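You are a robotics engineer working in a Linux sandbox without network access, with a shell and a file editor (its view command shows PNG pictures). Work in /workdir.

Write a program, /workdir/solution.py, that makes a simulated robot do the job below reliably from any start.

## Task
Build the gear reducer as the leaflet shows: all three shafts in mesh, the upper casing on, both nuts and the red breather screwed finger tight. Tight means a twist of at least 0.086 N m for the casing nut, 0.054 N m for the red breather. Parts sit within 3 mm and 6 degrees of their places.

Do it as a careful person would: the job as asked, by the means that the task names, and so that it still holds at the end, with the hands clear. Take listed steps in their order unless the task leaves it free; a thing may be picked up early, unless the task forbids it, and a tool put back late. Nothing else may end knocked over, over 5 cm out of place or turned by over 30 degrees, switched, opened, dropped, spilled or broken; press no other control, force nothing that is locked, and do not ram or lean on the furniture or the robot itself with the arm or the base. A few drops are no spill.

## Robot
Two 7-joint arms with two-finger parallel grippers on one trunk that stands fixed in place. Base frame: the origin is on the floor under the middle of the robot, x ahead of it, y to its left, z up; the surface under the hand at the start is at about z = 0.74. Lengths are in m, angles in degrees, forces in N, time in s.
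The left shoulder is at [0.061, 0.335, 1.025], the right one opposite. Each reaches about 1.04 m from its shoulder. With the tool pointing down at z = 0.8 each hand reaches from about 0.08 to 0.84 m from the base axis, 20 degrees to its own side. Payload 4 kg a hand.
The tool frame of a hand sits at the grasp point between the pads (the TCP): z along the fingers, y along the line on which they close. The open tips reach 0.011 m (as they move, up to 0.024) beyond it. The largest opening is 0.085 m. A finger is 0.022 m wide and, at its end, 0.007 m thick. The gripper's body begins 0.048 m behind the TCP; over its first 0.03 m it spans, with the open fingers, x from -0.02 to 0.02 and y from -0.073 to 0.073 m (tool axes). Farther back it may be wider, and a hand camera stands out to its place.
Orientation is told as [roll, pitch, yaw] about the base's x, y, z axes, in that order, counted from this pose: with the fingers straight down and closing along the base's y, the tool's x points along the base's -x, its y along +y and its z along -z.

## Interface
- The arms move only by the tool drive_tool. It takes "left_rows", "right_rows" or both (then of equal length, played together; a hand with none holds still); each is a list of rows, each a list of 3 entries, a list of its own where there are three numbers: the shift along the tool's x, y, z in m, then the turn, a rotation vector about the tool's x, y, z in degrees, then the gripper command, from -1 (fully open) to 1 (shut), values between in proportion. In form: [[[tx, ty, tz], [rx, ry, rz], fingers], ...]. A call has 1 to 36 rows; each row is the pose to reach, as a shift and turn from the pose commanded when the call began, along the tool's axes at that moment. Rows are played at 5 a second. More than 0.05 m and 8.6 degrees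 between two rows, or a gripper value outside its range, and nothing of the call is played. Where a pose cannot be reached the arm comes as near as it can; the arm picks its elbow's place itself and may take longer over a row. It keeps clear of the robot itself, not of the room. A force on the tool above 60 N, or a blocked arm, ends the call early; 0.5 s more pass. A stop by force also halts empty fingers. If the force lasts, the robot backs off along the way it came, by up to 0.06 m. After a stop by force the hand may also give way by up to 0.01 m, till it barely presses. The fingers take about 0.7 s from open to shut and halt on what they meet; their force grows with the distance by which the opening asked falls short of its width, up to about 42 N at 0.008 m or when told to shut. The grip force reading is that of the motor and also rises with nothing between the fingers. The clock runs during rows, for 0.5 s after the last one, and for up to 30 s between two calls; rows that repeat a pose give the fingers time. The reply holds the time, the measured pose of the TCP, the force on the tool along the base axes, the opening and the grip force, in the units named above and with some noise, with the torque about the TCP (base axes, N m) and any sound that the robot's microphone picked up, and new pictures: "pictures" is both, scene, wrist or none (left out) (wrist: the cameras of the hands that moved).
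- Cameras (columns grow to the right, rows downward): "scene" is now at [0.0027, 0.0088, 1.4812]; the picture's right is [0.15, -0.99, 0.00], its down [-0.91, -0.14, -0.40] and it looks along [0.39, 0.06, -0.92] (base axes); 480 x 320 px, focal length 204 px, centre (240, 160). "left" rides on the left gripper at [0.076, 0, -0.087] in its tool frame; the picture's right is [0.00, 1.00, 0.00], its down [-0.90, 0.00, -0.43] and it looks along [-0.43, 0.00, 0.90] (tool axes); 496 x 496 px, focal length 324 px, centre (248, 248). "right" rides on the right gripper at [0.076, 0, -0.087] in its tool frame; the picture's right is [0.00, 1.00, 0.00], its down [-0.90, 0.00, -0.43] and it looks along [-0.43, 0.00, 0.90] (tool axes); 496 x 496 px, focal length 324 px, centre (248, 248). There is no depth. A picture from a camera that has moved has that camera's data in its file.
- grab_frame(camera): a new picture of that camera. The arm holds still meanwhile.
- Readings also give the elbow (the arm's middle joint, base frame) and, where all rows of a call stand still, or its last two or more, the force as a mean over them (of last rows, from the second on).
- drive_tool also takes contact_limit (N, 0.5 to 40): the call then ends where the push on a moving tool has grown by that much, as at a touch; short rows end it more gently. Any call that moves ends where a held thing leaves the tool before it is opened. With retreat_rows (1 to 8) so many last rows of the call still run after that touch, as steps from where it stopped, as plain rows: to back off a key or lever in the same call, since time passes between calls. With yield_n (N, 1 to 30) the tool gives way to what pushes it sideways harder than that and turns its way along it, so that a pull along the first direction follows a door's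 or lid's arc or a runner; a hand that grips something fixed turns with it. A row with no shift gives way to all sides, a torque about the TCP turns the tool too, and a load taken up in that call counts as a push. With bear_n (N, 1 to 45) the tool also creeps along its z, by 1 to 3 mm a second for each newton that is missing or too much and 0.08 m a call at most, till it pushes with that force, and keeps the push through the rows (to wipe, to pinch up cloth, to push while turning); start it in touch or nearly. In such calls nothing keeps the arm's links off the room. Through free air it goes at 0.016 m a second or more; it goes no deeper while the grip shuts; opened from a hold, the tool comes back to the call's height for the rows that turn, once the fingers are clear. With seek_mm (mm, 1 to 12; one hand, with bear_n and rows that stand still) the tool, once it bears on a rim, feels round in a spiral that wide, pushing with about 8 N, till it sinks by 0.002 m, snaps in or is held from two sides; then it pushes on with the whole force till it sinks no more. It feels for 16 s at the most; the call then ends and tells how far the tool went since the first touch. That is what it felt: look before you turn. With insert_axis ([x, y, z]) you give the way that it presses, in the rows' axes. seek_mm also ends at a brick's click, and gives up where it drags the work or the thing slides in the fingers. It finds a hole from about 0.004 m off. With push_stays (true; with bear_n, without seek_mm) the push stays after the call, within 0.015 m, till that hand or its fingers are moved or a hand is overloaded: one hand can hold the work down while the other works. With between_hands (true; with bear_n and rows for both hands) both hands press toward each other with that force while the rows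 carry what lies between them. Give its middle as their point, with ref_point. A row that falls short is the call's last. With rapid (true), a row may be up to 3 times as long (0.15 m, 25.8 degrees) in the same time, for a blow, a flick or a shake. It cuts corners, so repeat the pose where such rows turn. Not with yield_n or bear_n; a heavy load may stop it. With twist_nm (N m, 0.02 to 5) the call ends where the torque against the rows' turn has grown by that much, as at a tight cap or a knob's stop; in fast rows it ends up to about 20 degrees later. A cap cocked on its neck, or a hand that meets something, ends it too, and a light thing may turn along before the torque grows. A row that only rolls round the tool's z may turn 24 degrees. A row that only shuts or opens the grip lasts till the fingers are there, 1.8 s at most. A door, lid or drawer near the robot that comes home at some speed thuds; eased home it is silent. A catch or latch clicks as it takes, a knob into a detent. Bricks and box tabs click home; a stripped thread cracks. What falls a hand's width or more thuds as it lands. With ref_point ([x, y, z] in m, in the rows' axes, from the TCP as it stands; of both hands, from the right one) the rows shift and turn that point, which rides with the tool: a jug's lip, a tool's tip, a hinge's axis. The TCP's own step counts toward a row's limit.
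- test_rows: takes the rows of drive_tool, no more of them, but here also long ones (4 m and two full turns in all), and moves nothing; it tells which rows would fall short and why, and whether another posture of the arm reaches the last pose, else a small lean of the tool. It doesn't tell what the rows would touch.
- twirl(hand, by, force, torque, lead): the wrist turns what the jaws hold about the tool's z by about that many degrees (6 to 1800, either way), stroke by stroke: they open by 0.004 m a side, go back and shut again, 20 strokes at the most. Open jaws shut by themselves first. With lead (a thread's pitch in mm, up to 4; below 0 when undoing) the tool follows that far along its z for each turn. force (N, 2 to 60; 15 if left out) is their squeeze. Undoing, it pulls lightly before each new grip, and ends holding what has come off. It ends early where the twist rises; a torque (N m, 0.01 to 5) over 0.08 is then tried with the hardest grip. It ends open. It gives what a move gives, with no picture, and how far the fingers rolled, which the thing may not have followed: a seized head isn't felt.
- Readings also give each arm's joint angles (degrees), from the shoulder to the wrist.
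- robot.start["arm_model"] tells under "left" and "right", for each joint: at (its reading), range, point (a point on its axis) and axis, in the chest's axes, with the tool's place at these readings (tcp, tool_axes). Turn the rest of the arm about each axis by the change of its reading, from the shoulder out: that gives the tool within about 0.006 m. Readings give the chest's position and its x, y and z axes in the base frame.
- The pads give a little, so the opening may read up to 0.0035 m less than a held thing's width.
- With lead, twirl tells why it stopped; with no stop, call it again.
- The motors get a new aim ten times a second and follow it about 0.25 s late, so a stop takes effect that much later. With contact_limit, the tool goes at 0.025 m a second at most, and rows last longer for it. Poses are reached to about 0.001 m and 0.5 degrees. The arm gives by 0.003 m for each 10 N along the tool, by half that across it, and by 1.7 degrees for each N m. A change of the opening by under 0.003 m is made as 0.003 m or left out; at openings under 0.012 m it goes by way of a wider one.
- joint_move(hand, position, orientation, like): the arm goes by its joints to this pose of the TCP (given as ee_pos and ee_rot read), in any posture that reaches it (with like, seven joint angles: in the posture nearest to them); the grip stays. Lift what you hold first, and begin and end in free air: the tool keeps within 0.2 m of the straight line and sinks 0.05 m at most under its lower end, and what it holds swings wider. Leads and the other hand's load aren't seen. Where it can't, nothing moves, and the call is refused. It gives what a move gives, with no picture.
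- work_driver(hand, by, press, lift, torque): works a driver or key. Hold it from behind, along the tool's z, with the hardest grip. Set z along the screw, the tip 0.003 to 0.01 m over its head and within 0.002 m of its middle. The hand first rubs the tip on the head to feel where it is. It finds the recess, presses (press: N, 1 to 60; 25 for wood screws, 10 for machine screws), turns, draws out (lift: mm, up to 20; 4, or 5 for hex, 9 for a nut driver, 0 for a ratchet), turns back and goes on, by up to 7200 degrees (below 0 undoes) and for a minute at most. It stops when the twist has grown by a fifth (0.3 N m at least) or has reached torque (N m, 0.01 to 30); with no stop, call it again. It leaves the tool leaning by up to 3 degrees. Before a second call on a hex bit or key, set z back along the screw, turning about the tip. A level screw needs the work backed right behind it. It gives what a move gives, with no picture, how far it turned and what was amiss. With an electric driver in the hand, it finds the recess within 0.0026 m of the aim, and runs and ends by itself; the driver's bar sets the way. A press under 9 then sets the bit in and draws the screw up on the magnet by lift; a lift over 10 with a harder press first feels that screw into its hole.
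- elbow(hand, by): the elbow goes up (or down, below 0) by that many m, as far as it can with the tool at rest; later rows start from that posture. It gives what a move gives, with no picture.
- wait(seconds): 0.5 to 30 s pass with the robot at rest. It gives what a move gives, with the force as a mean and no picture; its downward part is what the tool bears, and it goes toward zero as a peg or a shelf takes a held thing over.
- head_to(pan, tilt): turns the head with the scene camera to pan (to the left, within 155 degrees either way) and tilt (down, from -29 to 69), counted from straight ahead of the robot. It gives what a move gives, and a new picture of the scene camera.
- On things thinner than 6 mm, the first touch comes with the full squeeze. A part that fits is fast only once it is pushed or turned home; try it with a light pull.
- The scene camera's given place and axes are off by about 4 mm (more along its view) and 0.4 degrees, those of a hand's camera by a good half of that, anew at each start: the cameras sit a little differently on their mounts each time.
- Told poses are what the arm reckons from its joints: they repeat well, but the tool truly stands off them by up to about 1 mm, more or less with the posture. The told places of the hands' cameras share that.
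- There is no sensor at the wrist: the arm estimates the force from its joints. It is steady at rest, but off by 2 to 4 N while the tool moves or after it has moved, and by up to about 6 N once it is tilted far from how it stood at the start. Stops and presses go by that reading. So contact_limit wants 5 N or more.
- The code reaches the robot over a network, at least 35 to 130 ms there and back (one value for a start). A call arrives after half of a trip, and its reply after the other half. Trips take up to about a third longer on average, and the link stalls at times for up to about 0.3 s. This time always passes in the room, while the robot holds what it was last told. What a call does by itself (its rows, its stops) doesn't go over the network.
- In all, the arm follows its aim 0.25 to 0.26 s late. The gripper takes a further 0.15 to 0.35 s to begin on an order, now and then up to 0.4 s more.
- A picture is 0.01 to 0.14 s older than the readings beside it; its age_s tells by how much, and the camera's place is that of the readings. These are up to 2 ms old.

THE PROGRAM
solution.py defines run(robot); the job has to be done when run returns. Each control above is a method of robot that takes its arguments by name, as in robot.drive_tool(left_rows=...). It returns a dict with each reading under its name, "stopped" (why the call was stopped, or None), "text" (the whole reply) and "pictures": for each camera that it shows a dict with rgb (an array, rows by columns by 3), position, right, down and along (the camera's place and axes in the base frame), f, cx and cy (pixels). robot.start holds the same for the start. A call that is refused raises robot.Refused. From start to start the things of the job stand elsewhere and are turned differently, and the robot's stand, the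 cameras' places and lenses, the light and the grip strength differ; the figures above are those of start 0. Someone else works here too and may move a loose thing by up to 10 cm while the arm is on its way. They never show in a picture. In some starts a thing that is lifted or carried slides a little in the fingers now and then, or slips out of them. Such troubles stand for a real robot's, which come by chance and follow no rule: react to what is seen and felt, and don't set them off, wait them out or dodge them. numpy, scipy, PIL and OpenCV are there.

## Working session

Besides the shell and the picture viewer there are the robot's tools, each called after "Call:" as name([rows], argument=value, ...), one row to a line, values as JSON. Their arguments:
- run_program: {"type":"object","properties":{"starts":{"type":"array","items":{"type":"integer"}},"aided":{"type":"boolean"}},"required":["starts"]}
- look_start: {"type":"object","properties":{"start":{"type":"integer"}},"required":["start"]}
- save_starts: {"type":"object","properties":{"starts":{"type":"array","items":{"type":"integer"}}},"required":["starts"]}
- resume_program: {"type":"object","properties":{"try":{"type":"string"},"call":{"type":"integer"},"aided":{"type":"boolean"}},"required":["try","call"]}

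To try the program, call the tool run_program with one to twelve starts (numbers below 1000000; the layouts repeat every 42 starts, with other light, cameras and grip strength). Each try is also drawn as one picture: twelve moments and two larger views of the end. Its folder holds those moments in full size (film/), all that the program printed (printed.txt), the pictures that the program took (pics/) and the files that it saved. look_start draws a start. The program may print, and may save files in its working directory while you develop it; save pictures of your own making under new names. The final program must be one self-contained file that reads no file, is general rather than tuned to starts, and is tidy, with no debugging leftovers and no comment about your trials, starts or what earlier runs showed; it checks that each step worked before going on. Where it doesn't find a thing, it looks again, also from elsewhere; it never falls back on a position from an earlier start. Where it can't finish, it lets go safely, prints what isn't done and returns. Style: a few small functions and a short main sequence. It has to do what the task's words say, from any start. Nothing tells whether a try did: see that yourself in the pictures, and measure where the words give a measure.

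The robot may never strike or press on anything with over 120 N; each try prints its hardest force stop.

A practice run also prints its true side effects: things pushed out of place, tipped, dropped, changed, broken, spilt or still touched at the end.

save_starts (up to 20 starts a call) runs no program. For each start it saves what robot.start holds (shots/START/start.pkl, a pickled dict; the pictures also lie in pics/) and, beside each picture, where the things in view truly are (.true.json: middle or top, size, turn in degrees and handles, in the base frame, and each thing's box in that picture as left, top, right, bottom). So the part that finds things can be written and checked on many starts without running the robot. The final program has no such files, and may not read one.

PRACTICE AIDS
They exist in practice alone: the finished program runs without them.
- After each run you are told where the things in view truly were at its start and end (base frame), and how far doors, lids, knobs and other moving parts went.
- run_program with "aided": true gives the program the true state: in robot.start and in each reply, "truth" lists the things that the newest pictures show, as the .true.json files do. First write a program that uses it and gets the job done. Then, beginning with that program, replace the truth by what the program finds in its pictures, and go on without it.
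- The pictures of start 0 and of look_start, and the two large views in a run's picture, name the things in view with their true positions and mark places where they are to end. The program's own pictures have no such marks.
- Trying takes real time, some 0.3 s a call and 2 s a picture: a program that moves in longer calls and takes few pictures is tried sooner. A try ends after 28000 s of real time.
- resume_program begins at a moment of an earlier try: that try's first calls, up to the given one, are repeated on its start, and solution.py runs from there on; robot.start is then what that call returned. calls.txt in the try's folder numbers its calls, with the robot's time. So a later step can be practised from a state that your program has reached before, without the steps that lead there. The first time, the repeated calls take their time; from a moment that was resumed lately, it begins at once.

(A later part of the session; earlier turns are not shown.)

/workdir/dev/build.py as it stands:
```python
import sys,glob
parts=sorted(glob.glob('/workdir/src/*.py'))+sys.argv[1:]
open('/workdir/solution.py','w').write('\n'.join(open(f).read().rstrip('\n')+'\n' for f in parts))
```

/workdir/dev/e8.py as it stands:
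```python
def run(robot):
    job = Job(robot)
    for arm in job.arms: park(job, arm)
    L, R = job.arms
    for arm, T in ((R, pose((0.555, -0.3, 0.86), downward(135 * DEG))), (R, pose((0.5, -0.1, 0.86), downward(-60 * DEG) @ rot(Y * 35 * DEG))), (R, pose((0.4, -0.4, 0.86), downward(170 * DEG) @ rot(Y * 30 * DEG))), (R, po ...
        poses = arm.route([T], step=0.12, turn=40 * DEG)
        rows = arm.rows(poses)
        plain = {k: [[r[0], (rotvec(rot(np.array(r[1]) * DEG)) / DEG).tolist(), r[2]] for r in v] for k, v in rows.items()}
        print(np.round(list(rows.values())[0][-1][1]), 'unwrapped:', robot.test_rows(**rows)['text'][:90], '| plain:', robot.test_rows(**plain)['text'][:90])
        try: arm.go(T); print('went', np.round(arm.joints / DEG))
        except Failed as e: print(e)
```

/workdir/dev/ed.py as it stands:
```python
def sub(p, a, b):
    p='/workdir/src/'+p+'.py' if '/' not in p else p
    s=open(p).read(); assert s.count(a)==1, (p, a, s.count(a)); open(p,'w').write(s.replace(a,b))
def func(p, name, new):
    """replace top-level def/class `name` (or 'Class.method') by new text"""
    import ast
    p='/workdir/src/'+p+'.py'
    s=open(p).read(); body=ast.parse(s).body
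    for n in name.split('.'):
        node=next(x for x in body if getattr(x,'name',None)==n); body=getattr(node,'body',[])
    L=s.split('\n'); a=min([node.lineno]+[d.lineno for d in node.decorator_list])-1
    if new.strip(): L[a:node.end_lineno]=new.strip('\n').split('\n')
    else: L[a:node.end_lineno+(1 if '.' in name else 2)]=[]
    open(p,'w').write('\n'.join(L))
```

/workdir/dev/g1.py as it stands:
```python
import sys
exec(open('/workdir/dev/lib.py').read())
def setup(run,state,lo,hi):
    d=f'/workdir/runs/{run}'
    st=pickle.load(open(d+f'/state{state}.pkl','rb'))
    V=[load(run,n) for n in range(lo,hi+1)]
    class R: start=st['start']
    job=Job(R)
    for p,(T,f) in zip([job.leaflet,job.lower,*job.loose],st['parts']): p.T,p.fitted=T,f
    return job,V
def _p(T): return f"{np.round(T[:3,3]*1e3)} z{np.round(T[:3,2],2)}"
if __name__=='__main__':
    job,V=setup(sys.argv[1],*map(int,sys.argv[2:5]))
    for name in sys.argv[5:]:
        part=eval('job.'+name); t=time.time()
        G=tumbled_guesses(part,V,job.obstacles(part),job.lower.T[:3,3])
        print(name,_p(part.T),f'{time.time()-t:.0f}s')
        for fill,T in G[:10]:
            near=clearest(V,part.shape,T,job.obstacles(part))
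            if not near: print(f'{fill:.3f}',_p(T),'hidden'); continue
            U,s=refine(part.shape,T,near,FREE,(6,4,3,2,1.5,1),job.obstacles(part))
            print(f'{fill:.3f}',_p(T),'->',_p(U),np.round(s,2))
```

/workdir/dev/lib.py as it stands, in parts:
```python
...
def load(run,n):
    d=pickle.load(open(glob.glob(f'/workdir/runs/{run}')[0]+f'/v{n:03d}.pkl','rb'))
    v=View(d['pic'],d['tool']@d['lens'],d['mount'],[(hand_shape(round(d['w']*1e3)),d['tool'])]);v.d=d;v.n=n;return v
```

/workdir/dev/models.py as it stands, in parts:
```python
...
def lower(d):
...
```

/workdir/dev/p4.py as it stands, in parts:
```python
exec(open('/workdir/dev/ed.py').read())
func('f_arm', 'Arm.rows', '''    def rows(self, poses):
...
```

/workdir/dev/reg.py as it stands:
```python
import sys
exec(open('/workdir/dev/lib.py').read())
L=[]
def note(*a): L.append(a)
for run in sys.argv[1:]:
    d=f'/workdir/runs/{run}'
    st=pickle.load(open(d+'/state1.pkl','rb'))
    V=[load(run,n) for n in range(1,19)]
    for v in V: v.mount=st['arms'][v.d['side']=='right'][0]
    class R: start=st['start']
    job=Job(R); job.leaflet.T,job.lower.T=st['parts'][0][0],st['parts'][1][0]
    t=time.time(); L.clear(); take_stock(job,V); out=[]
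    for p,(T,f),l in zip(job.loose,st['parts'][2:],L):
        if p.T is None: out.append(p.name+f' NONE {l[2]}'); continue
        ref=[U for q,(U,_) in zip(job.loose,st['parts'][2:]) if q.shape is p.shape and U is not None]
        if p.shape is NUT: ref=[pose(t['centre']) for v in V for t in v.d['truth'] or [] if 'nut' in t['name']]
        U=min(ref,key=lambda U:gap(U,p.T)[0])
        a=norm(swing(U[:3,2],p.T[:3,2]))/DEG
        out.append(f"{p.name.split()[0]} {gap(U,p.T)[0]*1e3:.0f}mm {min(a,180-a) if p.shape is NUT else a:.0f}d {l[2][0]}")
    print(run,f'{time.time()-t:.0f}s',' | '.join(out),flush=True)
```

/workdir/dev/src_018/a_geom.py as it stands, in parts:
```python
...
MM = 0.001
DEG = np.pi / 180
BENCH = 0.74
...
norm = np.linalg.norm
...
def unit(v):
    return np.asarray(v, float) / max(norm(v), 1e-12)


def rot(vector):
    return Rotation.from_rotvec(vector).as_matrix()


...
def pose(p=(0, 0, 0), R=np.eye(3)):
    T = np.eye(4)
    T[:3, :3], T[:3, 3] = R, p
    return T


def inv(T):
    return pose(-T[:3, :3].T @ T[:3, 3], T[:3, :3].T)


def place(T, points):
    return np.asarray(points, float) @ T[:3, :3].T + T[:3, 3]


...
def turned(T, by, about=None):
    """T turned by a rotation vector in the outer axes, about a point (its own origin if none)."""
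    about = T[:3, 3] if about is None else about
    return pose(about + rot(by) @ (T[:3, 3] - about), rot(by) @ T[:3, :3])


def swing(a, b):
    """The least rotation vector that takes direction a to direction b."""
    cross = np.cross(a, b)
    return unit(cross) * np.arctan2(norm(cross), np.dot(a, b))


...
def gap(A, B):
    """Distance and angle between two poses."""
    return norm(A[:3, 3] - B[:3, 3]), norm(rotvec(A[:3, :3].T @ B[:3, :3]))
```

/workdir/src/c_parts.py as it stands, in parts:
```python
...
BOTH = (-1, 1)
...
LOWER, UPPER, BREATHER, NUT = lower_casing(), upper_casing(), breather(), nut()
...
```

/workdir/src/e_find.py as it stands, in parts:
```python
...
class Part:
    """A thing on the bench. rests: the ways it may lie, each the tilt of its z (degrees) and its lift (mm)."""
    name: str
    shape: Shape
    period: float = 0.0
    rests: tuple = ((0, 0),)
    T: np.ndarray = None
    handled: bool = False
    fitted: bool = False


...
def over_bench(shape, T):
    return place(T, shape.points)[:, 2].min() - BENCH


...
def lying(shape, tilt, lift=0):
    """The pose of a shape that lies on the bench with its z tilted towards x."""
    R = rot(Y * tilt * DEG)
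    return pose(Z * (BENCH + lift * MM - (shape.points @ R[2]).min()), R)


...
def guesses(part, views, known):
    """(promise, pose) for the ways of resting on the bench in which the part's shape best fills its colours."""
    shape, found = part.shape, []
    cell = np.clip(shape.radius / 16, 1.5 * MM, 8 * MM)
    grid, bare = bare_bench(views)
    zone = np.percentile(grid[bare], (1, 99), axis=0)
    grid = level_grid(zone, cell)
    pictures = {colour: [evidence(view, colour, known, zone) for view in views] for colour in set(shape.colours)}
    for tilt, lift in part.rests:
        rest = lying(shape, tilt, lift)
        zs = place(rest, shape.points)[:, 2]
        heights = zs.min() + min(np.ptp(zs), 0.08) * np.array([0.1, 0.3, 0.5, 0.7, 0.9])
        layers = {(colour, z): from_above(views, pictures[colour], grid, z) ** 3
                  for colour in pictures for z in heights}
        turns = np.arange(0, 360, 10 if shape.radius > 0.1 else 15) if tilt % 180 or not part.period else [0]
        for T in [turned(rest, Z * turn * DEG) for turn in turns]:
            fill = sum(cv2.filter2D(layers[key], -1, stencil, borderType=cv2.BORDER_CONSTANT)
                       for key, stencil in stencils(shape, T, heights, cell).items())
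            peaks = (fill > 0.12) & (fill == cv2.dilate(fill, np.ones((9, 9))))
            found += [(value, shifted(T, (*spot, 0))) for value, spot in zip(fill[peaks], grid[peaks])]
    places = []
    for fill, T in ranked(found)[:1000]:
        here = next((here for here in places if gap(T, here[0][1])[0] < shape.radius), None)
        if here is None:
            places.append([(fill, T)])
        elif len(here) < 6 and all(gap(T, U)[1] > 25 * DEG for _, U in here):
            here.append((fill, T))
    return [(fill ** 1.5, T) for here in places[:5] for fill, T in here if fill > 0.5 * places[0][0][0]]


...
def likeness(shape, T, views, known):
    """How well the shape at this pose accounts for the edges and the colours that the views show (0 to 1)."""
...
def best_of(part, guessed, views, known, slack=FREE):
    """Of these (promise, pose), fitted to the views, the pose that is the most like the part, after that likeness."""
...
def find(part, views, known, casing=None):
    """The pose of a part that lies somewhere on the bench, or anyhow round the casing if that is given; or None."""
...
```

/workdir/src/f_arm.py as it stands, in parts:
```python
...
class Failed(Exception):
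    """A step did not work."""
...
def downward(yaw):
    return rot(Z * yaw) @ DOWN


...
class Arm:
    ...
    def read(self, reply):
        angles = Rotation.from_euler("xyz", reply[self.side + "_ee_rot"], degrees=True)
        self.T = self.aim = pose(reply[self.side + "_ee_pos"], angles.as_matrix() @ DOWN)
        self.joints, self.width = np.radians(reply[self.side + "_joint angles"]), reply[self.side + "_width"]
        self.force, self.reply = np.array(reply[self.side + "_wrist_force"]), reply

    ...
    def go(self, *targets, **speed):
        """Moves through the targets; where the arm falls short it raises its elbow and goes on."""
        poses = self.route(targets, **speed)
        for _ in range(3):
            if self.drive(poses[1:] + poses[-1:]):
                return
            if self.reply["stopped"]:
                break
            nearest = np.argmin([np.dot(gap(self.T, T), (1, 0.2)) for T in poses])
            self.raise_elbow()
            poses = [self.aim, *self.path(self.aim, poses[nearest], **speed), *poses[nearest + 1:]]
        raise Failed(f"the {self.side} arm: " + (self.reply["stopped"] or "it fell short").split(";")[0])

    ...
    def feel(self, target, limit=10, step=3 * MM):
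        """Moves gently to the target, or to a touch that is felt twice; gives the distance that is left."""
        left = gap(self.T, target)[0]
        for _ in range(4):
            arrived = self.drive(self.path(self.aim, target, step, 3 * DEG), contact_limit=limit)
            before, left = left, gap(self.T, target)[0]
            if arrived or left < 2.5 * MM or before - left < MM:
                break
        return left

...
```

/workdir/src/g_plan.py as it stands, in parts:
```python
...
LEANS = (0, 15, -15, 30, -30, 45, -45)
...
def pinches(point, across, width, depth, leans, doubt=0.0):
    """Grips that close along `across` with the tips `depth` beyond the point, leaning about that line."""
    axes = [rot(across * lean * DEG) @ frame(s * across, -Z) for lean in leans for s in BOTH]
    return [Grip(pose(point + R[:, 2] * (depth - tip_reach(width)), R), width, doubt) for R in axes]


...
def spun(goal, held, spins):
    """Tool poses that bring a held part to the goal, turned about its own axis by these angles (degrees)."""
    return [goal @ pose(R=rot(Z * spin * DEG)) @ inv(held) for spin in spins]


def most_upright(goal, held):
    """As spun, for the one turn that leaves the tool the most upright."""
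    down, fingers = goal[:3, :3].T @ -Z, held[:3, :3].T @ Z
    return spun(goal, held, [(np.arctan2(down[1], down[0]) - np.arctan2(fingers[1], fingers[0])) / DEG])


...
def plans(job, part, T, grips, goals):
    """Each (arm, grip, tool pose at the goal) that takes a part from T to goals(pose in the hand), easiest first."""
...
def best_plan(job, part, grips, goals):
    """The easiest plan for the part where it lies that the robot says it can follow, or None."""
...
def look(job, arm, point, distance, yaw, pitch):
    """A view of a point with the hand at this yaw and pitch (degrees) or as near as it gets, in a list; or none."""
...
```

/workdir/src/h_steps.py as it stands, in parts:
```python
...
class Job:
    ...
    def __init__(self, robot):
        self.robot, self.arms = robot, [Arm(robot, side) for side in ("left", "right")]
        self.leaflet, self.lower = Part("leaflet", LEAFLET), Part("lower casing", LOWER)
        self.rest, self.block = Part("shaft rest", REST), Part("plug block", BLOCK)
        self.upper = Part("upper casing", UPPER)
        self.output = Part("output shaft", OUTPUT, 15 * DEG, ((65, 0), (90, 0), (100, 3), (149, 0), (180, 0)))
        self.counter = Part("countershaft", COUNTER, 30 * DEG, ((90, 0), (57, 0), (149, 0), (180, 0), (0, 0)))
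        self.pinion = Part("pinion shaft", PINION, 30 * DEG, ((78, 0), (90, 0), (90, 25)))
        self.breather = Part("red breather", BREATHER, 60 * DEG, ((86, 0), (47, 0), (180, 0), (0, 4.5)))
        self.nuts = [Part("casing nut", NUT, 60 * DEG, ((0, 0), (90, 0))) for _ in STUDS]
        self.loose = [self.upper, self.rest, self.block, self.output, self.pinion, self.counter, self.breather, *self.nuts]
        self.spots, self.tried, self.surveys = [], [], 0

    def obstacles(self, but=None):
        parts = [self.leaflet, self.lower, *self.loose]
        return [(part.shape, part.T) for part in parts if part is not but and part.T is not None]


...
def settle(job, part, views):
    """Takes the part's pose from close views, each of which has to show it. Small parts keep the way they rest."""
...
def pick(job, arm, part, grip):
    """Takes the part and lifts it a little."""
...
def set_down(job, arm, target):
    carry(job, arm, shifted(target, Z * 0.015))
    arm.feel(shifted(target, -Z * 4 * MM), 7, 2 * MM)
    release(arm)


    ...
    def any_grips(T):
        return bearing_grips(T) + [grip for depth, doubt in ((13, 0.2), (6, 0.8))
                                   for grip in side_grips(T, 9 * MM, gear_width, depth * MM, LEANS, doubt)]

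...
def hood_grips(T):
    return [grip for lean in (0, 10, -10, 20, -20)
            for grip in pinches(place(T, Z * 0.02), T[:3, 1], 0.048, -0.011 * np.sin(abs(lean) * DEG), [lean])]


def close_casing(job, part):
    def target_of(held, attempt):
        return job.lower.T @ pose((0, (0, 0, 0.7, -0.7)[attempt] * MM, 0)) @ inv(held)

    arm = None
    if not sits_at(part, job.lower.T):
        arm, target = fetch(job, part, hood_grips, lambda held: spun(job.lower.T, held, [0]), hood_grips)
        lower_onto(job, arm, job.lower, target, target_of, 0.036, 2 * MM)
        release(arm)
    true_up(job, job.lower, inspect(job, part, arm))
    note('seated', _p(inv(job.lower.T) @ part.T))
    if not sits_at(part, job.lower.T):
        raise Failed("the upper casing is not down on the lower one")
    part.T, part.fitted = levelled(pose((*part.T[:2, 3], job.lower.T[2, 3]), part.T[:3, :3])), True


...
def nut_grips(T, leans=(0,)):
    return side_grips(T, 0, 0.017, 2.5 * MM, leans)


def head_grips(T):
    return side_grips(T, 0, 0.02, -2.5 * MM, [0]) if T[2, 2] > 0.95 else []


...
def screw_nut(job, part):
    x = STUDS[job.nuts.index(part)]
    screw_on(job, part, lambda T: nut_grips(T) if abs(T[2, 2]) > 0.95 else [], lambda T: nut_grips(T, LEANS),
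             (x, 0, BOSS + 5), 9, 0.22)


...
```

Call:
run_program(starts=[0], aided=true)

```text
start 0: the program ran to its end; ended at 48 s after 32 calls; force stops 0; side effects: none; picture: runs/021_start0/film.png
truly, at the start (base frame, m): output shaft middle [0.351, -0.072, 0.762], turned 177.0 degrees; countershaft middle [0.598, 0.087, 0.772], turned -88.0 degrees; pinion shaft middle [0.477, 0.337, 0.782], turned -74.0 degrees; upper casing middle [0.476, -0.258, 0.764], turned -11.0 degrees; casing nut middle [0.507, -0.432, 0.745], turned 153.0 degrees; casing nut middle [0.344, -0.405, 0.745], turned -161.0 degrees; red breather middle [0.562, -0.348, 0.75], turned -137.0 degrees; plug block middle [0.445, -0.38, 0.746], turned -90.0 degrees; shaft rest middle [0.512, 0.265, 0.758], turned -74.0 degrees; leaflet middle [0.796, 0.038, 0.873], turned -101.0 degrees
truly, at the end (base frame, m): output shaft middle [0.351, -0.072, 0.762], turned 177.0 degrees; countershaft middle [0.598, 0.087, 0.772], turned -88.0 degrees; pinion shaft middle [0.477, 0.337, 0.782], turned -74.0 degrees; upper casing middle [0.476, -0.258, 0.764], turned -11.0 degrees; casing nut middle [0.507, -0.432, 0.745], turned 153.0 degrees; casing nut middle [0.344, -0.405, 0.745], turned -161.0 degrees; red breather middle [0.562, -0.348, 0.75], turned -137.0 degrees; plug block middle [0.445, -0.38, 0.746], turned -90.0 degrees; leaflet middle [0.796, 0.038, 0.873], turned -101.0 degrees
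[ -0.   0. 135.] unwrapped: every row is in reach | plain: every row is in reach
went [ 23.  39.  32.  93. -24.  55. -28.]
[  50.    7. -158.] unwrapped: every row is in reach | plain: every row is in reach
went [ -8.  49. -28.  85. -15.  61. 115.]
[-70.  -3. 110.] unwrapped: right hand would fall short: row 6 (row 6: joint 4 at its end (1 is at the shoulder); shor | plain: right hand would fall short: row 6 (row 6: joint 4 at its end (1 is at the shoulder); shor
the right arm: it fell short
[ 21. -21. -81.] unwrapped: every row is in reach | plain: every row is in reach
went [  -7.   84. -107.   90.  -96. -107.  175.]
[-0.  0. 70.] unwrapped: every row is in reach | plain: every row is in reach
went [ -10.   75.  -94.   91. -105.  -94.  108.]
[-16. -27. -59.] unwrapped: right hand would fall short: row 4 (row 4: joint 6, 7 at its end (1 is at the shoulder); s | plain: right hand would fall short: row 4 (row 4: joint 6, 7 at its end (1 is at the shoulder); s
the right arm: it fell short
```

```bash
cd /workdir && python3 - <<'EOF'
s=open('dev/e8.py').read()
a=s.index('    for arm, T in'); b=s.index('\n',a)
s=s[:a]+"    for arm, T in ((R, pose((0.555, -0.3, 0.86), downward(45 * DEG))), (R, pose((0.5, -0.2, 0.86), downward(-60 * DEG) @ rot(Y * 25 * DEG))), (R, pose((0.55, -0.4, 0.86), downward(50 * DEG) @ rot(Y * 30 * DEG))), (R, pose((0.5, -0.3, 0.86), downward(-50 * DEG)))):"+s[b:]
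open('dev/e8.py','w').write(s)
EOF
python3 dev/build.py dev/e8.py
```

```text
(no output)
```

Call:
run_program(starts=[0], aided=true)

```text
start 0: the program ran to its end; ended at 46 s after 19 calls; force stops 0; side effects: none; picture: runs/022_start0/film.png
truly, at the start (base frame, m): output shaft middle [0.351, -0.072, 0.762], turned 177.0 degrees; countershaft middle [0.598, 0.087, 0.772], turned -88.0 degrees; pinion shaft middle [0.477, 0.337, 0.782], turned -74.0 degrees; upper casing middle [0.476, -0.258, 0.764], turned -11.0 degrees; casing nut middle [0.507, -0.432, 0.745], turned 153.0 degrees; casing nut middle [0.344, -0.405, 0.745], turned -161.0 degrees; red breather middle [0.562, -0.348, 0.75], turned -137.0 degrees; plug block middle [0.445, -0.38, 0.746], turned -90.0 degrees; shaft rest middle [0.512, 0.265, 0.758], turned -74.0 degrees; leaflet middle [0.796, 0.038, 0.873], turned -101.0 degrees
truly, at the end (base frame, m): output shaft middle [0.351, -0.072, 0.762], turned 177.0 degrees; countershaft middle [0.598, 0.087, 0.772], turned -88.0 degrees; pinion shaft middle [0.477, 0.337, 0.782], turned -74.0 degrees; upper casing middle [0.476, -0.258, 0.764], turned -11.0 degrees; casing nut middle [0.507, -0.432, 0.745], turned 153.0 degrees; red breather middle [0.562, -0.348, 0.75], turned -137.0 degrees; plug block middle [0.445, -0.38, 0.746], turned -90.0 degrees; leaflet middle [0.796, 0.038, 0.873], turned -101.0 degrees
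[  0.   0. 225.] unwrapped: every row is in reach | plain: right hand would fall short: row 6, 7 (row 6: joint 6, 7 at its end (1 is at the shoulder)
went [  34.   44.   52.   93.  -39.   62. -106.]
[  54.  -42. -244.] unwrapped: every row is in reach | plain: right hand would fall short: row 7, 8, 9 (row 7: joint 6, 7 at its end (1 is at the should
went [-13.  43. -25.  91.  -7.  59. 117.]
[-115.   -8.  222.] unwrapped: every row is in reach | plain: right hand would fall short: row 7, 8, 9 (row 7: joint 6, 7 at its end (1 is at the should
went [  32.   62.   60.   73.  -23.   82. -108.]
[  65.   54. -242.] unwrapped: every row is in reach | plain: right hand would fall short: row 7, 8, 9 (row 7: joint 6, 7 at its end (1 is at the should
went [ -9.  32. -18. 103.  13.  47. 114.]
```

```bash
cd /workdir && cat > dev/p5.py <<'EOF'
exec(open('/workdir/dev/ed.py').read())
sub('e_find', '''"""A thing on the bench. rests: the ways it may lie, each the tilt of its z (degrees) and its lift (mm)."""''',
 '''"""A thing on the bench. period: the turn after which it looks the same. rests: the ways in which it may lie."""''')
func('e_find', 'lying', '''def lying(shape, tilt, lift=0, roll=0):
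    """The pose of a shape that lies so many mm over the bench, turned about its y and x by so many degrees."""
    R = rot(Y * tilt * DEG) @ rot(X * roll * DEG)
    return pose(Z * (BENCH + lift * MM - (shape.points @ R[2]).min()), R)
''')
sub('e_find', '''    for tilt, lift in part.rests:
        rest = lying(shape, tilt, lift)
''', '''    for rest in [lying(shape, *rest) for rest in part.rests]:
''')
sub('e_find', '''if tilt % 180 or not part.period else [0]''', '''if abs(rest[2, 2]) < 0.99 or not part.period else [0]''')
sub('h_steps', '''Part("upper casing", UPPER)''', '''Part("upper casing", UPPER, rests=[(0, 0, roll) for roll in (0, 105, -105, 165, -165)])''')
func('h_steps', 'inspect', '''def reconsider(job, part, views):
    """Lets close views decide between the pose that the part is thought to have and others near it."""
    known = job.obstacles(part)
    others = [(1, T) for _, T in guesses(part, views, known) if gap(T, part.T)[0] < 0.1]
    T = best_of(part, [(1.1, part.T), *others], views, known)[1]
    part.T = part.T if T is None else T


def inspect(job, part, arm=None, doubtful=False):
    """Two close looks at a part; gives the views."""
    if part.T is None:
        raise Failed(f"the {part.name} was not found")
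    for arm in sorted(job.arms, key=lambda other: (other is not arm, -other.sign * part.T[1, 3])):
        views = [view for pitch in (35, 5) for view in look(job, arm, part.T[:3, 3], 0.2, 90 * arm.sign, pitch)]
        if views:
            if doubtful:
                reconsider(job, part, views)
            settle(job, part, views)
            return views
    raise Failed(f"the {part.name} is out of reach")
''')
func('h_steps', 'relay', '''def roomy_spots(job, part):
    """Some bare spots of the bench with room for the part, the handiest first."""
    edges = np.vstack([place(T, shape.points[::5])[:, :2] for shape, T in job.obstacles(part)])
    room = np.array([norm(edges - spot[:2], axis=1).min() - part.shape.radius for spot in job.spots])
    cost = [abs(spot[0] - 0.47) + 0.3 * norm(spot - part.T[:3, 3]) + 0.2 * abs(spot[1]) - 2 * min(wide, 0.08)
            for spot, wide in zip(job.spots, room)]
    return [job.spots[k] for k in np.argsort(cost) if room[k] > 0.015][:40:4]


def laid(shape, T, spot):
    """T lowered onto the bench at the spot, in twelve turns."""
    low = pose((*spot[:2], T[2, 3] - over_bench(shape, T)), T[:3, :3])
    return [turned(low, Z * yaw * DEG) for yaw in range(0, 360, 30)]


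def better_places(job, part, will_do):
    """Ways to lay the part down: at rest where it will do; else just in the open, tipped towards its rest."""
    spots, rest, level = roomy_spots(job, part), lying(part.shape, *part.rests[0]), part.rests[0][0] == 0
    for spot in spots:
        ends = list(filter(will_do, laid(part.shape, rest, spot)))
        yield lambda held: [end for T in ends for end in (spun(T, held, [0]) if level else most_upright(T, held))]
    up = swing(part.T[:3, 2], Z)
    for tip in [up - unit(up) * tilt for tilt in np.radians([30, 45, 120]) if level and tilt < norm(up)] + [0 * up]:
        ends = [T for spot in spots[:2] for T in laid(part.shape, turned(part.T, tip), spot)]
        yield lambda held: [T @ inv(held) for T in ends]


def relay(job, part, any_grips, grips, goals):
    """Lays the part down where, and turned so that, one of the grips can take it to its goal."""
    def will_do(T):
        return all(any(plans(job, part, U, grips(U), goals)) for U in (turned(T, Z * off) for off in (0, 0.15, -0.15)))

    for places in better_places(job, part, will_do):
        plan = best_plan(job, part, any_grips(part.T), places)
        if plan:
            arm, grip, target = plan
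            end = target @ inv(grip.T) @ part.T
            pick(job, arm, part, grip)
            return set_down(job, arm, end @ inv(arm.load.held))
    raise Failed(f"no way was found to take the {part.name}")
''')
sub('h_steps', '''    for _ in range(3):
        inspect(job, part)
        plan''', '''    for _ in range(4):
        inspect(job, part, doubtful=part.handled)
        plan''')
sub('h_steps', '''def close_casing(job, part):''', '''def wall_grips(T):
    """Grips for an upper casing that may lie on its side or its back."""
    walls = [pinches(place(T, (x * MM, side * 0.033, 0.009)), T[:3, 2], 0.0185, 7 * MM, [0], 0.3)
             for x in (14.5, -30.5) for side in BOTH]
    return sum(walls, hood_grips(T) + pinches(place(T, Z * 0.009), T[:3, 1], 0.066, 5 * MM, LEANS, 0.3))


def close_casing(job, part):''')
sub('h_steps', '''spun(job.lower.T, held, [0]), hood_grips)''', '''spun(job.lower.T, held, [0]), wall_grips)''')
sub('h_steps', '''def head_grips(T):''', '''def any_nut_grips(T):
    return nut_grips(T, LEANS) + (pinches(T[:3, 3], T[:3, 2], 0.01, 2.5 * MM, LEANS) if abs(T[2, 2]) < 0.8 else [])


def head_grips(T):''')
sub('h_steps', '''else [], lambda T: nut_grips(T, LEANS),
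             (x, 0''', '''else [], any_nut_grips, (x, 0''')
EOF
python3 dev/p5.py; cat > dev/t9.py <<'EOF'
exec(open('/workdir/dev/g1.py').read().split("if __name__")[0])
def note(*a): print('  ',*a)
job,V=setup('020_start3',8,92,109)
p=job.nuts[1]; p.T=None; t=time.time()
print('survey',_p(find(p,V,job.obstacles(),None)),time.time()-t)
job,V=setup('020_start3',9,110,111); p=job.nuts[1]; t=time.time()
print(_p(p.T)); reconsider(job,p,V); print('close',_p(p.T),likeness(p.shape,p.T,V,job.obstacles(p)),time.time()-t); settle(job,p,V); print(_p(p.T))
EOF
python3 dev/t9.py; python3 dev/reg.py 020_start3 020_start5 020_start6 020_start19 020_start46 020_start49 018_start42 018_start51
```

```text
   likeness casing nut [0.32]
survey [882. 541. 748.] z[ 0.8  -0.08  0.59] 4.686082363128662
[ 381. -330.  749.] z[-0.98 -0.21  0.03]
close [ 380. -327.  750.] z[ 0.23 -0.96 -0.14] 0.3825485818902399 1.0768399238586426
[ 380. -327.  749.] z[-0.23  0.96  0.16]
020_start3 44s upper 0mm 0d 0.68 | shaft 0mm 0d 0.56 | plug 0mm 0d 0.63 | output 0mm 0d 0.48 | pinion 0mm 0d 0.44 | countershaft 0mm 0d 0.46 | red 0mm 0d 0.48 | casing 2mm 5d 0.45 | casing 1mm 7d 0.43
020_start5 44s upper 0mm 0d 0.69 | shaft 0mm 0d 0.56 | plug 0mm 0d 0.72 | output 0mm 0d 0.37 | pinion 0mm 0d 0.44 | countershaft 0mm 0d 0.42 | red 0mm 0d 0.51 | casing 1mm 1d 0.53 | casing 2mm 5d 0.51
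020_start6 41s upper 0mm 0d 0.43 | shaft 0mm 0d 0.57 | plug 0mm 0d 0.66 | output 0mm 0d 0.37 | pinion 0mm 0d 0.49 | countershaft 0mm 0d 0.42 | red 0mm 0d 0.48 | casing 1mm 1d 0.58 | casing 0mm 3d 0.48
020_start19 42s upper 0mm 0d 0.62 | shaft 0mm 0d 0.49 | plug 0mm 0d 0.72 | output 0mm 0d 0.4 | pinion 0mm 0d 0.44 | countershaft 0mm 0d 0.4 | red 0mm 0d 0.45 | casing 1mm 1d 0.6 | casing 1mm 8d 0.56
020_start46 48s upper 0mm 0d 0.69 | shaft 0mm 0d 0.54 | plug 0mm 0d 0.63 | output 0mm 0d 0.45 | pinion 0mm 0d 0.45 | countershaft 0mm 0d 0.43 | red 0mm 0d 0.47 | casing 1mm 2d 0.57 | casing 1mm 5d 0.57
020_start49 44s upper 0mm 0d 0.66 | shaft 0mm 0d 0.51 | plug 0mm 0d 0.75 | output 0mm 0d 0.41 | pinion 0mm 0d 0.42 | countershaft 0mm 0d 0.4 | red 0mm 0d 0.45 | casing 1mm 1d 0.62 | casing 1mm 1d 0.57
018_start42 43s upper 0mm 0d 0.66 | shaft 0mm 0d 0.49 | plug 0mm 0d 0.63 | output 0mm 0d 0.41 | pinion 0mm 0d 0.46 | countershaft 0mm 0d 0.41 | red 0mm 0d 0.49 | casing 1mm 3d 0.52 | casing 1mm 1d 0.49
018_start51 40s upper 0mm 0d 0.42 | shaft 0mm 0d 0.55 | plug 0mm 0d 0.69 | output 0mm 0d 0.37 | pinion 0mm 0d 0.45 | countershaft 0mm 0d 0.48 | red 0mm 1d 0.45 | casing 1mm 4d 0.6 | casing 2mm 4d 0.55
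```

```bash
cd /workdir && ls && ls src dev && wc -l src/*.py && cat dev/build.py
```

```text
dev
pics
runs
shots
solution.py
src
start0
dev:
aided.py
b1.py
b2.py
ba.py
base.py
build.py
c1.py
cal0.npy
cals.pkl
cl.py
col.py
core.py
d1.py
d2.py
d3.py
det.py
drop.py
e1.py
e2.py
e3.py
e4.py
e5.py
e6.py
e7.py
e8.py
ed.py
ev.sh
f1.py
f2.py
f3.py
f4.py
g1.py
g2.py
g3.py
gt.pkl
gt.py
gt.txt
hooks.py
l.sh
lib.py
m.png
m1.png
m2.png
main1.py
main2.py
models.py
mont.py
mount0.pkl
mount1.pkl
mount10.pkl
mount11.pkl
mount12.pkl
mount13.pkl
mount14.pkl
mount15.pkl
mount16.pkl
mount18.pkl
mount19.pkl
mount2.pkl
mount20.pkl
mount21.pkl
mount22.pkl
mount23.pkl
mount24.pkl
mount25.pkl
mount26.pkl
mount27.pkl
mount29.pkl
mount3.pkl
mount4.pkl
mount5.pkl
mount6.pkl
mount7.pkl
mount8.pkl
mount9.pkl
o1.py
o1.txt
o2.py
o2.txt
o3.py
o4.py
p1.py
p2.py
p3.py
p4.py
p5.py
pk.py
q1.py
r1.py
reg.py
reg.txt
rss.py
s.py
sc.py
sheet.py
sheet0.png
sheet10.png
sheet20.png
src_017
src_018
src_old
t1.py
t2.py
t3.py
t4.py
t5.py
t6.py
t7.py
t8.py
t9.py
t_ik.py
tab.py
tri.py
vm.py
w1.py

src:
a_geom.py
b_shape.py
c_parts.py
d_sight.py
e_find.py
f_arm.py
g_plan.py
h_steps.py
   93 src/a_geom.py
   93 src/b_shape.py
  106 src/c_parts.py
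  175 src/d_sight.py
  251 src/e_find.py
  165 src/f_arm.py
  180 src/g_plan.py
  528 src/h_steps.py
 1591 total
import sys,glob
parts=sorted(glob.glob('/workdir/src/*.py'))+sys.argv[1:]
open('/workdir/solution.py','w').write('\n'.join(open(f).read().rstrip('\n')+'\n' for f in parts))
```

```bash
cd /workdir && cat src/a_geom.py src/b_shape.py src/c_parts.py
```

```text
"""Builds the gear reducer: three shafts, the upper casing, two nuts and the breather."""
import functools
import itertools
from dataclasses import dataclass

import cv2
import numpy as np
from scipy.linalg import block_diag
from scipy.ndimage import binary_fill_holes, maximum_filter1d
from scipy.spatial import ConvexHull
from scipy.spatial.transform import Rotation

MM = 0.001
DEG = np.pi / 180
BENCH = 0.74
X, Y, Z = np.eye(3)
DOWN = np.diag([-1.0, 1.0, -1.0])
norm = np.linalg.norm


# ---------------------------------------------------------------- poses

def unit(v):
    return np.asarray(v, float) / max(norm(v), 1e-12)


def rot(vector):
    return Rotation.from_rotvec(vector).as_matrix()


def rotvec(matrix):
    return Rotation.from_matrix(np.array(matrix)).as_rotvec()


def wrap(angle, period=2 * np.pi):
    return (angle + period / 2) % period - period / 2


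def pose(p=(0, 0, 0), R=np.eye(3)):
    T = np.eye(4)
    T[:3, :3], T[:3, 3] = R, p
    return T


def inv(T):
    return pose(-T[:3, :3].T @ T[:3, 3], T[:3, :3].T)


def place(T, points):
    return np.asarray(points, float) @ T[:3, :3].T + T[:3, 3]


def shifted(T, by):
    return pose(T[:3, 3] + by, T[:3, :3])


def turned(T, by, about=None):
    """T turned by a rotation vector in the outer axes, about a point (its own origin if none)."""
    about = T[:3, 3] if about is None else about
    return pose(about + rot(by) @ (T[:3, 3] - about), rot(by) @ T[:3, :3])


def swing(a, b):
    """The least rotation vector that takes direction a to direction b."""
    cross = np.cross(a, b)
    return unit(cross) * np.arctan2(norm(cross), np.dot(a, b))


def frame(y, z):
    """Axes with this y, and z as near to the given one as it can be."""
    x = unit(np.cross(y, z))
    return np.column_stack([x, unit(y), np.cross(x, unit(y))])


def nudged(T, step):
    return pose(T[:3, 3] + step[:3], rot(step[3:6]) @ T[:3, :3])


def difference(A, B):
    """The step, a shift and a rotation vector, that nudges B to A."""
    return np.r_[A[:3, 3] - B[:3, 3], rotvec(A[:3, :3] @ B[:3, :3].T)]


def levelled(T):
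    """T with its z pointing straight up, or down if that is nearer."""
    return turned(T, swing(T[:3, 2], Z * np.sign(T[2, 2])))


def gap(A, B):
    """Distance and angle between two poses."""
    return norm(A[:3, 3] - B[:3, 3]), norm(rotvec(A[:3, :3].T @ B[:3, :3]))


# ---------------------------------------------------------------- shapes

def box(xs, ys, zs):
    return np.array(list(itertools.product(xs, ys, zs)), float)


def ring(radius, z, x=0.0, y=0.0, sides=32, phase=0.0):
    a = np.arange(sides) * 2 * np.pi / sides + phase
    return np.column_stack([x + radius * np.cos(a), y + radius * np.sin(a), np.full(sides, z)])


def drum(radius, zs, x=0.0, y=0.0, sides=32):
    return np.vstack([ring(radius, z, x, y, sides) for z in zs])


def slab(outline, ys):
    """An outline in x and z, drawn out along y."""
    return np.array([(x, y, z) for x, z in outline for y in ys], float)


class Shape:
    """A thing made of convex solids, each a colour and its corners in mm, and of rims drawn on it.

    A rim is a ring of points on a face with the sign of that face's normal along z.
    """

    def __init__(self, solids, rims=(), step=1.5 * MM):
        self.colours = [colour for colour, _ in solids]
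        self.corners = [np.asarray(points) * MM for _, points in solids]
        hulls = [ConvexHull(points) for points in self.corners]
        planes = [np.unique(hull.equations.round(7), axis=0) for hull in hulls]
        self.planes = np.vstack(planes)
        self.first = np.cumsum([0] + [len(p) for p in planes[:-1]])
        self.middles = np.array([points.mean(0) for points in self.corners])
        lines = [(*line, k) for k, hull in enumerate(hulls) for line in self._creases(hull)]
        lines += [(a * MM, b * MM, side * Z, side * Z, -1)
                  for points, side in rims for a, b in zip(points, np.roll(points, 1, 0))]
        rows = []
        for a, b, n1, n2, k in lines:
            count = max(1, round(norm(b - a) / step))
            rows += [(*(a + (b - a) * (i + 0.5) / count), *unit(b - a), *n1, *n2, k) for i in range(count)]
        rows = np.array(rows)
        inside = self.depths(rows[:, :3]) < 0.05 * MM
        inside[np.arange(len(rows)), rows[:, 12].astype(int)] = False
        rows = rows[~inside.any(1) | (rows[:, 12] < 0)]
        self.points, self.tangents, self.n1, self.n2 = np.split(rows[:, :12], 4, axis=1)
        bend = np.sum(self.n1 * self.n2, 1)
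        self.sharp = (bend < np.cos(25 * DEG)) | (rows[:, 12] < 0)
        self.radius, self.low, self.high = norm(self.points, axis=1).max(), self.points.min(0), self.points.max(0)

    @staticmethod
    def _creases(hull):
        for i, neighbours in enumerate(hull.neighbors):
            for k, j in enumerate(neighbours):
                n1, n2 = hull.equations[i, :3], hull.equations[j, :3]
                if j > i and n1 @ n2 < 0.99999:
                    yield *hull.points[np.delete(hull.simplices[i], k)], n1, n2

    def depths(self, points):
        """How far each point is outside each solid (below 0: inside)."""
        return np.maximum.reduceat(points @ self.planes[:, :3].T + self.planes[:, 3], self.first, axis=1)

    def distances(self, points, reach):
        """How far each point is outside the shape (below 0: inside); points beyond this reach count as that far."""
        result = np.full(len(points), reach)
        near = np.all((points > self.low - reach) & (points < self.high + reach), axis=1)
        if near.any():
            result[near] = np.minimum(self.depths(points[near]).min(1), reach)
        return result

    def near_line(self, eye, points):
        """Whether a line from the eye to any of the points passes through the sphere round this shape."""
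        rays = points - eye
        t = np.clip(-rays @ eye / np.sum(rays ** 2, 1), 0, 1)
        return norm(eye + rays * t[:, None], axis=1).min() < self.radius

    def hides(self, eye, points, grown):
        """Which points this shape, grown by that much, hides from the eye."""
        a = (self.planes[:, :3] @ eye + self.planes[:, 3] - grown).astype(np.float32)
        b = (points @ self.planes[:, :3].T + self.planes[:, 3] - grown).astype(np.float32)
        t = a / np.where(a == b, 1e-12, a - b)
        enter = np.where(a > 0, np.where(b > 0, 2, t), 0)
        leave = np.where((a <= 0) & (b > 0), t, 1)
        return (np.maximum.reduceat(enter, self.first, 1) < np.minimum.reduceat(leave, self.first, 1)).any(1)

    def edges(self, eye):
        """Indices of the edge points that show from the eye."""
        front1 = np.sum((eye - self.points) * self.n1, 1) > 0
        front2 = np.sum((eye - self.points) * self.n2, 1) > 0
        index = np.flatnonzero((front1 != front2) | (self.sharp & front1))
        return index[~self.hides(eye, self.points[index], -0.15 * MM)]



# ---------------------------------------------------------------- the parts (mm)

STUDS = (100, -100)
SEATS = (37, -8, -53)
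SPLIT, STUD_TOP, BOSS, VENT_X, VENT_Z = 54, 31, 22, 14, 47.8
BOTH = (-1, 1)


def lower_casing():
    """Origin in the split plane, midway between the studs; x towards the output end."""
    solids = [("steel", box((-134, 134), (-59.8, 59.8), (-53, -43.4))),
              ("green", box((-96, 91.3), (-44, 44), (-52.9, -38.4)))]
    solids += [("green", box(xs, (-19.2, 19.2), (-38.4, 0))) for xs in ((-82, -76.4), (73, 79))]
    seats = sorted(SEATS)
    walls = [-82, *[x + s * 13.5 for x in seats for s in BOTH], 79]
    lips = [-72, *[x + s * 8 for x in seats for s in BOTH], 56]
    for s in BOTH:
        solids += [("green", box((s * 114.9, -82 if s < 0 else 79), (-14.8, 14.8), (-10.6, 0))),
                   ("steel", drum(4.6, (0, STUD_TOP), s * STUDS[0])),
                   ("green", box((-82, 79), (s * 19.2, s * 28.3), (-38.4, -12)))]
        solids += [("steel", drum(4.2, (-38.4, -35), x, s * 38, 12)) for x in (-85, 82.2)]
        solids += [("steel", drum(radius, zs, x, s * 48.1, sides)) for x in (-123.2, 123.2)
                   for radius, zs, sides in ((8.1, (-43.4, -42.5), 16), (7, (-42.5, -37), 6))]
        for i in range(0, 8, 2):
            a, b = walls[i:i + 2]
            outline = [(a, 0), (b, 0), (min(b + 9, 79), -12), (max(a - 9, -82), -12)]
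            solids += [("green", slab(outline, (s * 19.2, s * 28.3))),
                       ("green", box(lips[i:i + 2], (s * 29.8, s * 32.3), (-7, 0.4)))]
    return Shape(solids, step=3 * MM)


def upper_casing():
    """Origin and axes as those of the lower casing, once it is on."""
    hood = [(x + r * np.cos(a), r * np.sin(a) + 1.1 * (0 < a < 3))
            for x, r in ((-55, 24.5), (-8.9, 38.75), (37.7, 38.75)) for a in np.linspace(0, np.pi, 17)]
    sides = [(-71.4, 0), (-71.4, 13.4), (-66.4, 18.4), (50.2, 18.4), (55.2, 13.4), (55.2, 0)]
    solids = [slab(hood, (-23.75, 23.75)), slab(sides, (-33, 33)), drum(10.4, (30, VENT_Z), VENT_X),
              np.vstack([drum(13.9, (0, 7.5), x) for x in STUDS]), *[drum(11.8, (7.5, BOSS), x) for x in STUDS]]
    holes = [ring(5.7, BOSS, x) for x in STUDS] + [ring(5.7, VENT_Z, VENT_X)]
    return Shape([("green", s) for s in solids], [(hole, 1) for hole in holes], step=2 * MM)


def gear(colour, teeth, side, phase=0.0):
    zs, pitch = (2.1 * side, 15.9 * side), 1.25 * teeth
    flank = ((pitch - 3.6, 2.2 if teeth > 12 else 1.8), (pitch - 0.4, 1.9), (pitch + 2.25, 0.65))
    tooth = np.array([(x, s * y, z) for x, y in flank for s in BOTH for z in zs])
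    turns = np.arange(teeth) * 2 * np.pi / teeth + phase
    return [(colour, drum(pitch - 3.15, zs, sides=24))] + [(colour, tooth @ rot(Z * a).T) for a in turns]


def shaft(gears, end=None):
    """Origin midway between the bearings, z along the axis, the long end towards -z."""
    solids = [drum(12.85, (s * 20.4, s * 27.7)) for s in BOTH] + [drum(7, (-20.4, 20.4), sides=24)]
    solids += [drum(4.8, (-27.7, -end), sides=24)] if end else []
    seals = [(ring(r, s * 27.7), s) for s in BOTH for r in (7, 10.5)]
    return Shape([("steel", s) for s in solids] + gears, seals)


def breather():
    """Origin under the hexagon, z towards the cap, x towards a flat."""
    return Shape([("red", drum(4.45, (-7, 0))), ("red", drum(10.9, (0, 8.8), sides=6)[:, [1, 0, 2]]),
                  ("steel", drum(6, (8.8, 11.85))),
                  ("red", np.vstack([drum(9.85, (11.85, 16)), ring(6.65, 18.85)]))], step=MM)


def nut():
    """Origin in the middle, x towards a flat; made of wedges round the bore."""
    def wedge(middle):
        return [(r * np.cos(a), r * np.sin(a), z) for a in (middle + np.array([-7.5, 0, 7.5])) * DEG
                for r in (5.6, 8.1 / np.cos(wrap(a, 60 * DEG))) for z in (-4.8, 4.8)]

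    return Shape([("steel", wedge(middle)) for middle in range(0, 360, 15)], step=MM)


def tip_reach(width):
    """How far the finger tips reach beyond the TCP at an opening, both in m."""
    return np.sqrt(0.0575 ** 2 - (width / 2 - 0.0055) ** 2) - 0.033


@functools.cache
def hand_shape(width, wrist=False):
    """The gripper at an opening in whole mm, with or without the wrist and its camera, in the tool's axes."""
    y, t = width / 2, tip_reach(width * MM) / MM
    solids = [box((-20, 20), (-38, 38), (-78, -48)), drum(44, (-150, -78), sides=12)]
    if wrist:
        solids += [drum(48, (-350, -150), sides=12), box((40, 80), (-45, 45), (-160, -120)),
                   slab(((40, -120), (40, -100), (88, -80), (95, -120)), (-22, 22))]
    for s in BOTH:
        pad = [(k * x, z) for k in BOTH for x, z in ((11, t - 37.5), (11, t - 3), (8, t))]
        solids += [slab(pad, (s * y, s * (y + 7.5))),
                   box((-7.5, 7.5), (s * (y + 7.5), s * (y + 14)), (t - 40, t - 5))]
        for half, ends in ((19.5, ((y + 7.5, t - 44), (12.7, -77))), (13.5, ((y + 25, t - 51), (y + 7.5, t - 44))),
                           (13.5, ((y + 25, t - 51), (62, -85), (31, -85)))):
            solids += [np.vstack([drum(7, (-half, half), s * a, b, sides=8)[:, [2, 0, 1]] for a, b in ends])]
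    return Shape([("black", s) for s in solids], step=4 * MM)


LOWER, UPPER, BREATHER, NUT = lower_casing(), upper_casing(), breather(), nut()
OUTPUT, PINION = shaft(gear("gold", 24, 1), 58), shaft(gear("steel", 12, 1), 55.8)
COUNTER = shaft(gear("steel", 24, 1) + gear("steel", 12, -1, -7.5 * DEG))
BLOCK = Shape([("white", box((-25, 25), (-22, 22), (-11.5, 0)))], [(ring(5.6, 0), 1)])
REST = Shape([("wood", box((-105, 105), (-34, 34), (0, 4)))]
             + [("wood", box((-105, 105), (s * 19.5, s * 28.5), (4, 36))) for s in BOTH], step=3 * MM)
LEAFLET = Shape([("white", np.vstack([box((-210, 210), (-96.5, 96.5), (0,)), box((-210, 210), (0,), (265,))]))],
                step=6 * MM)
```

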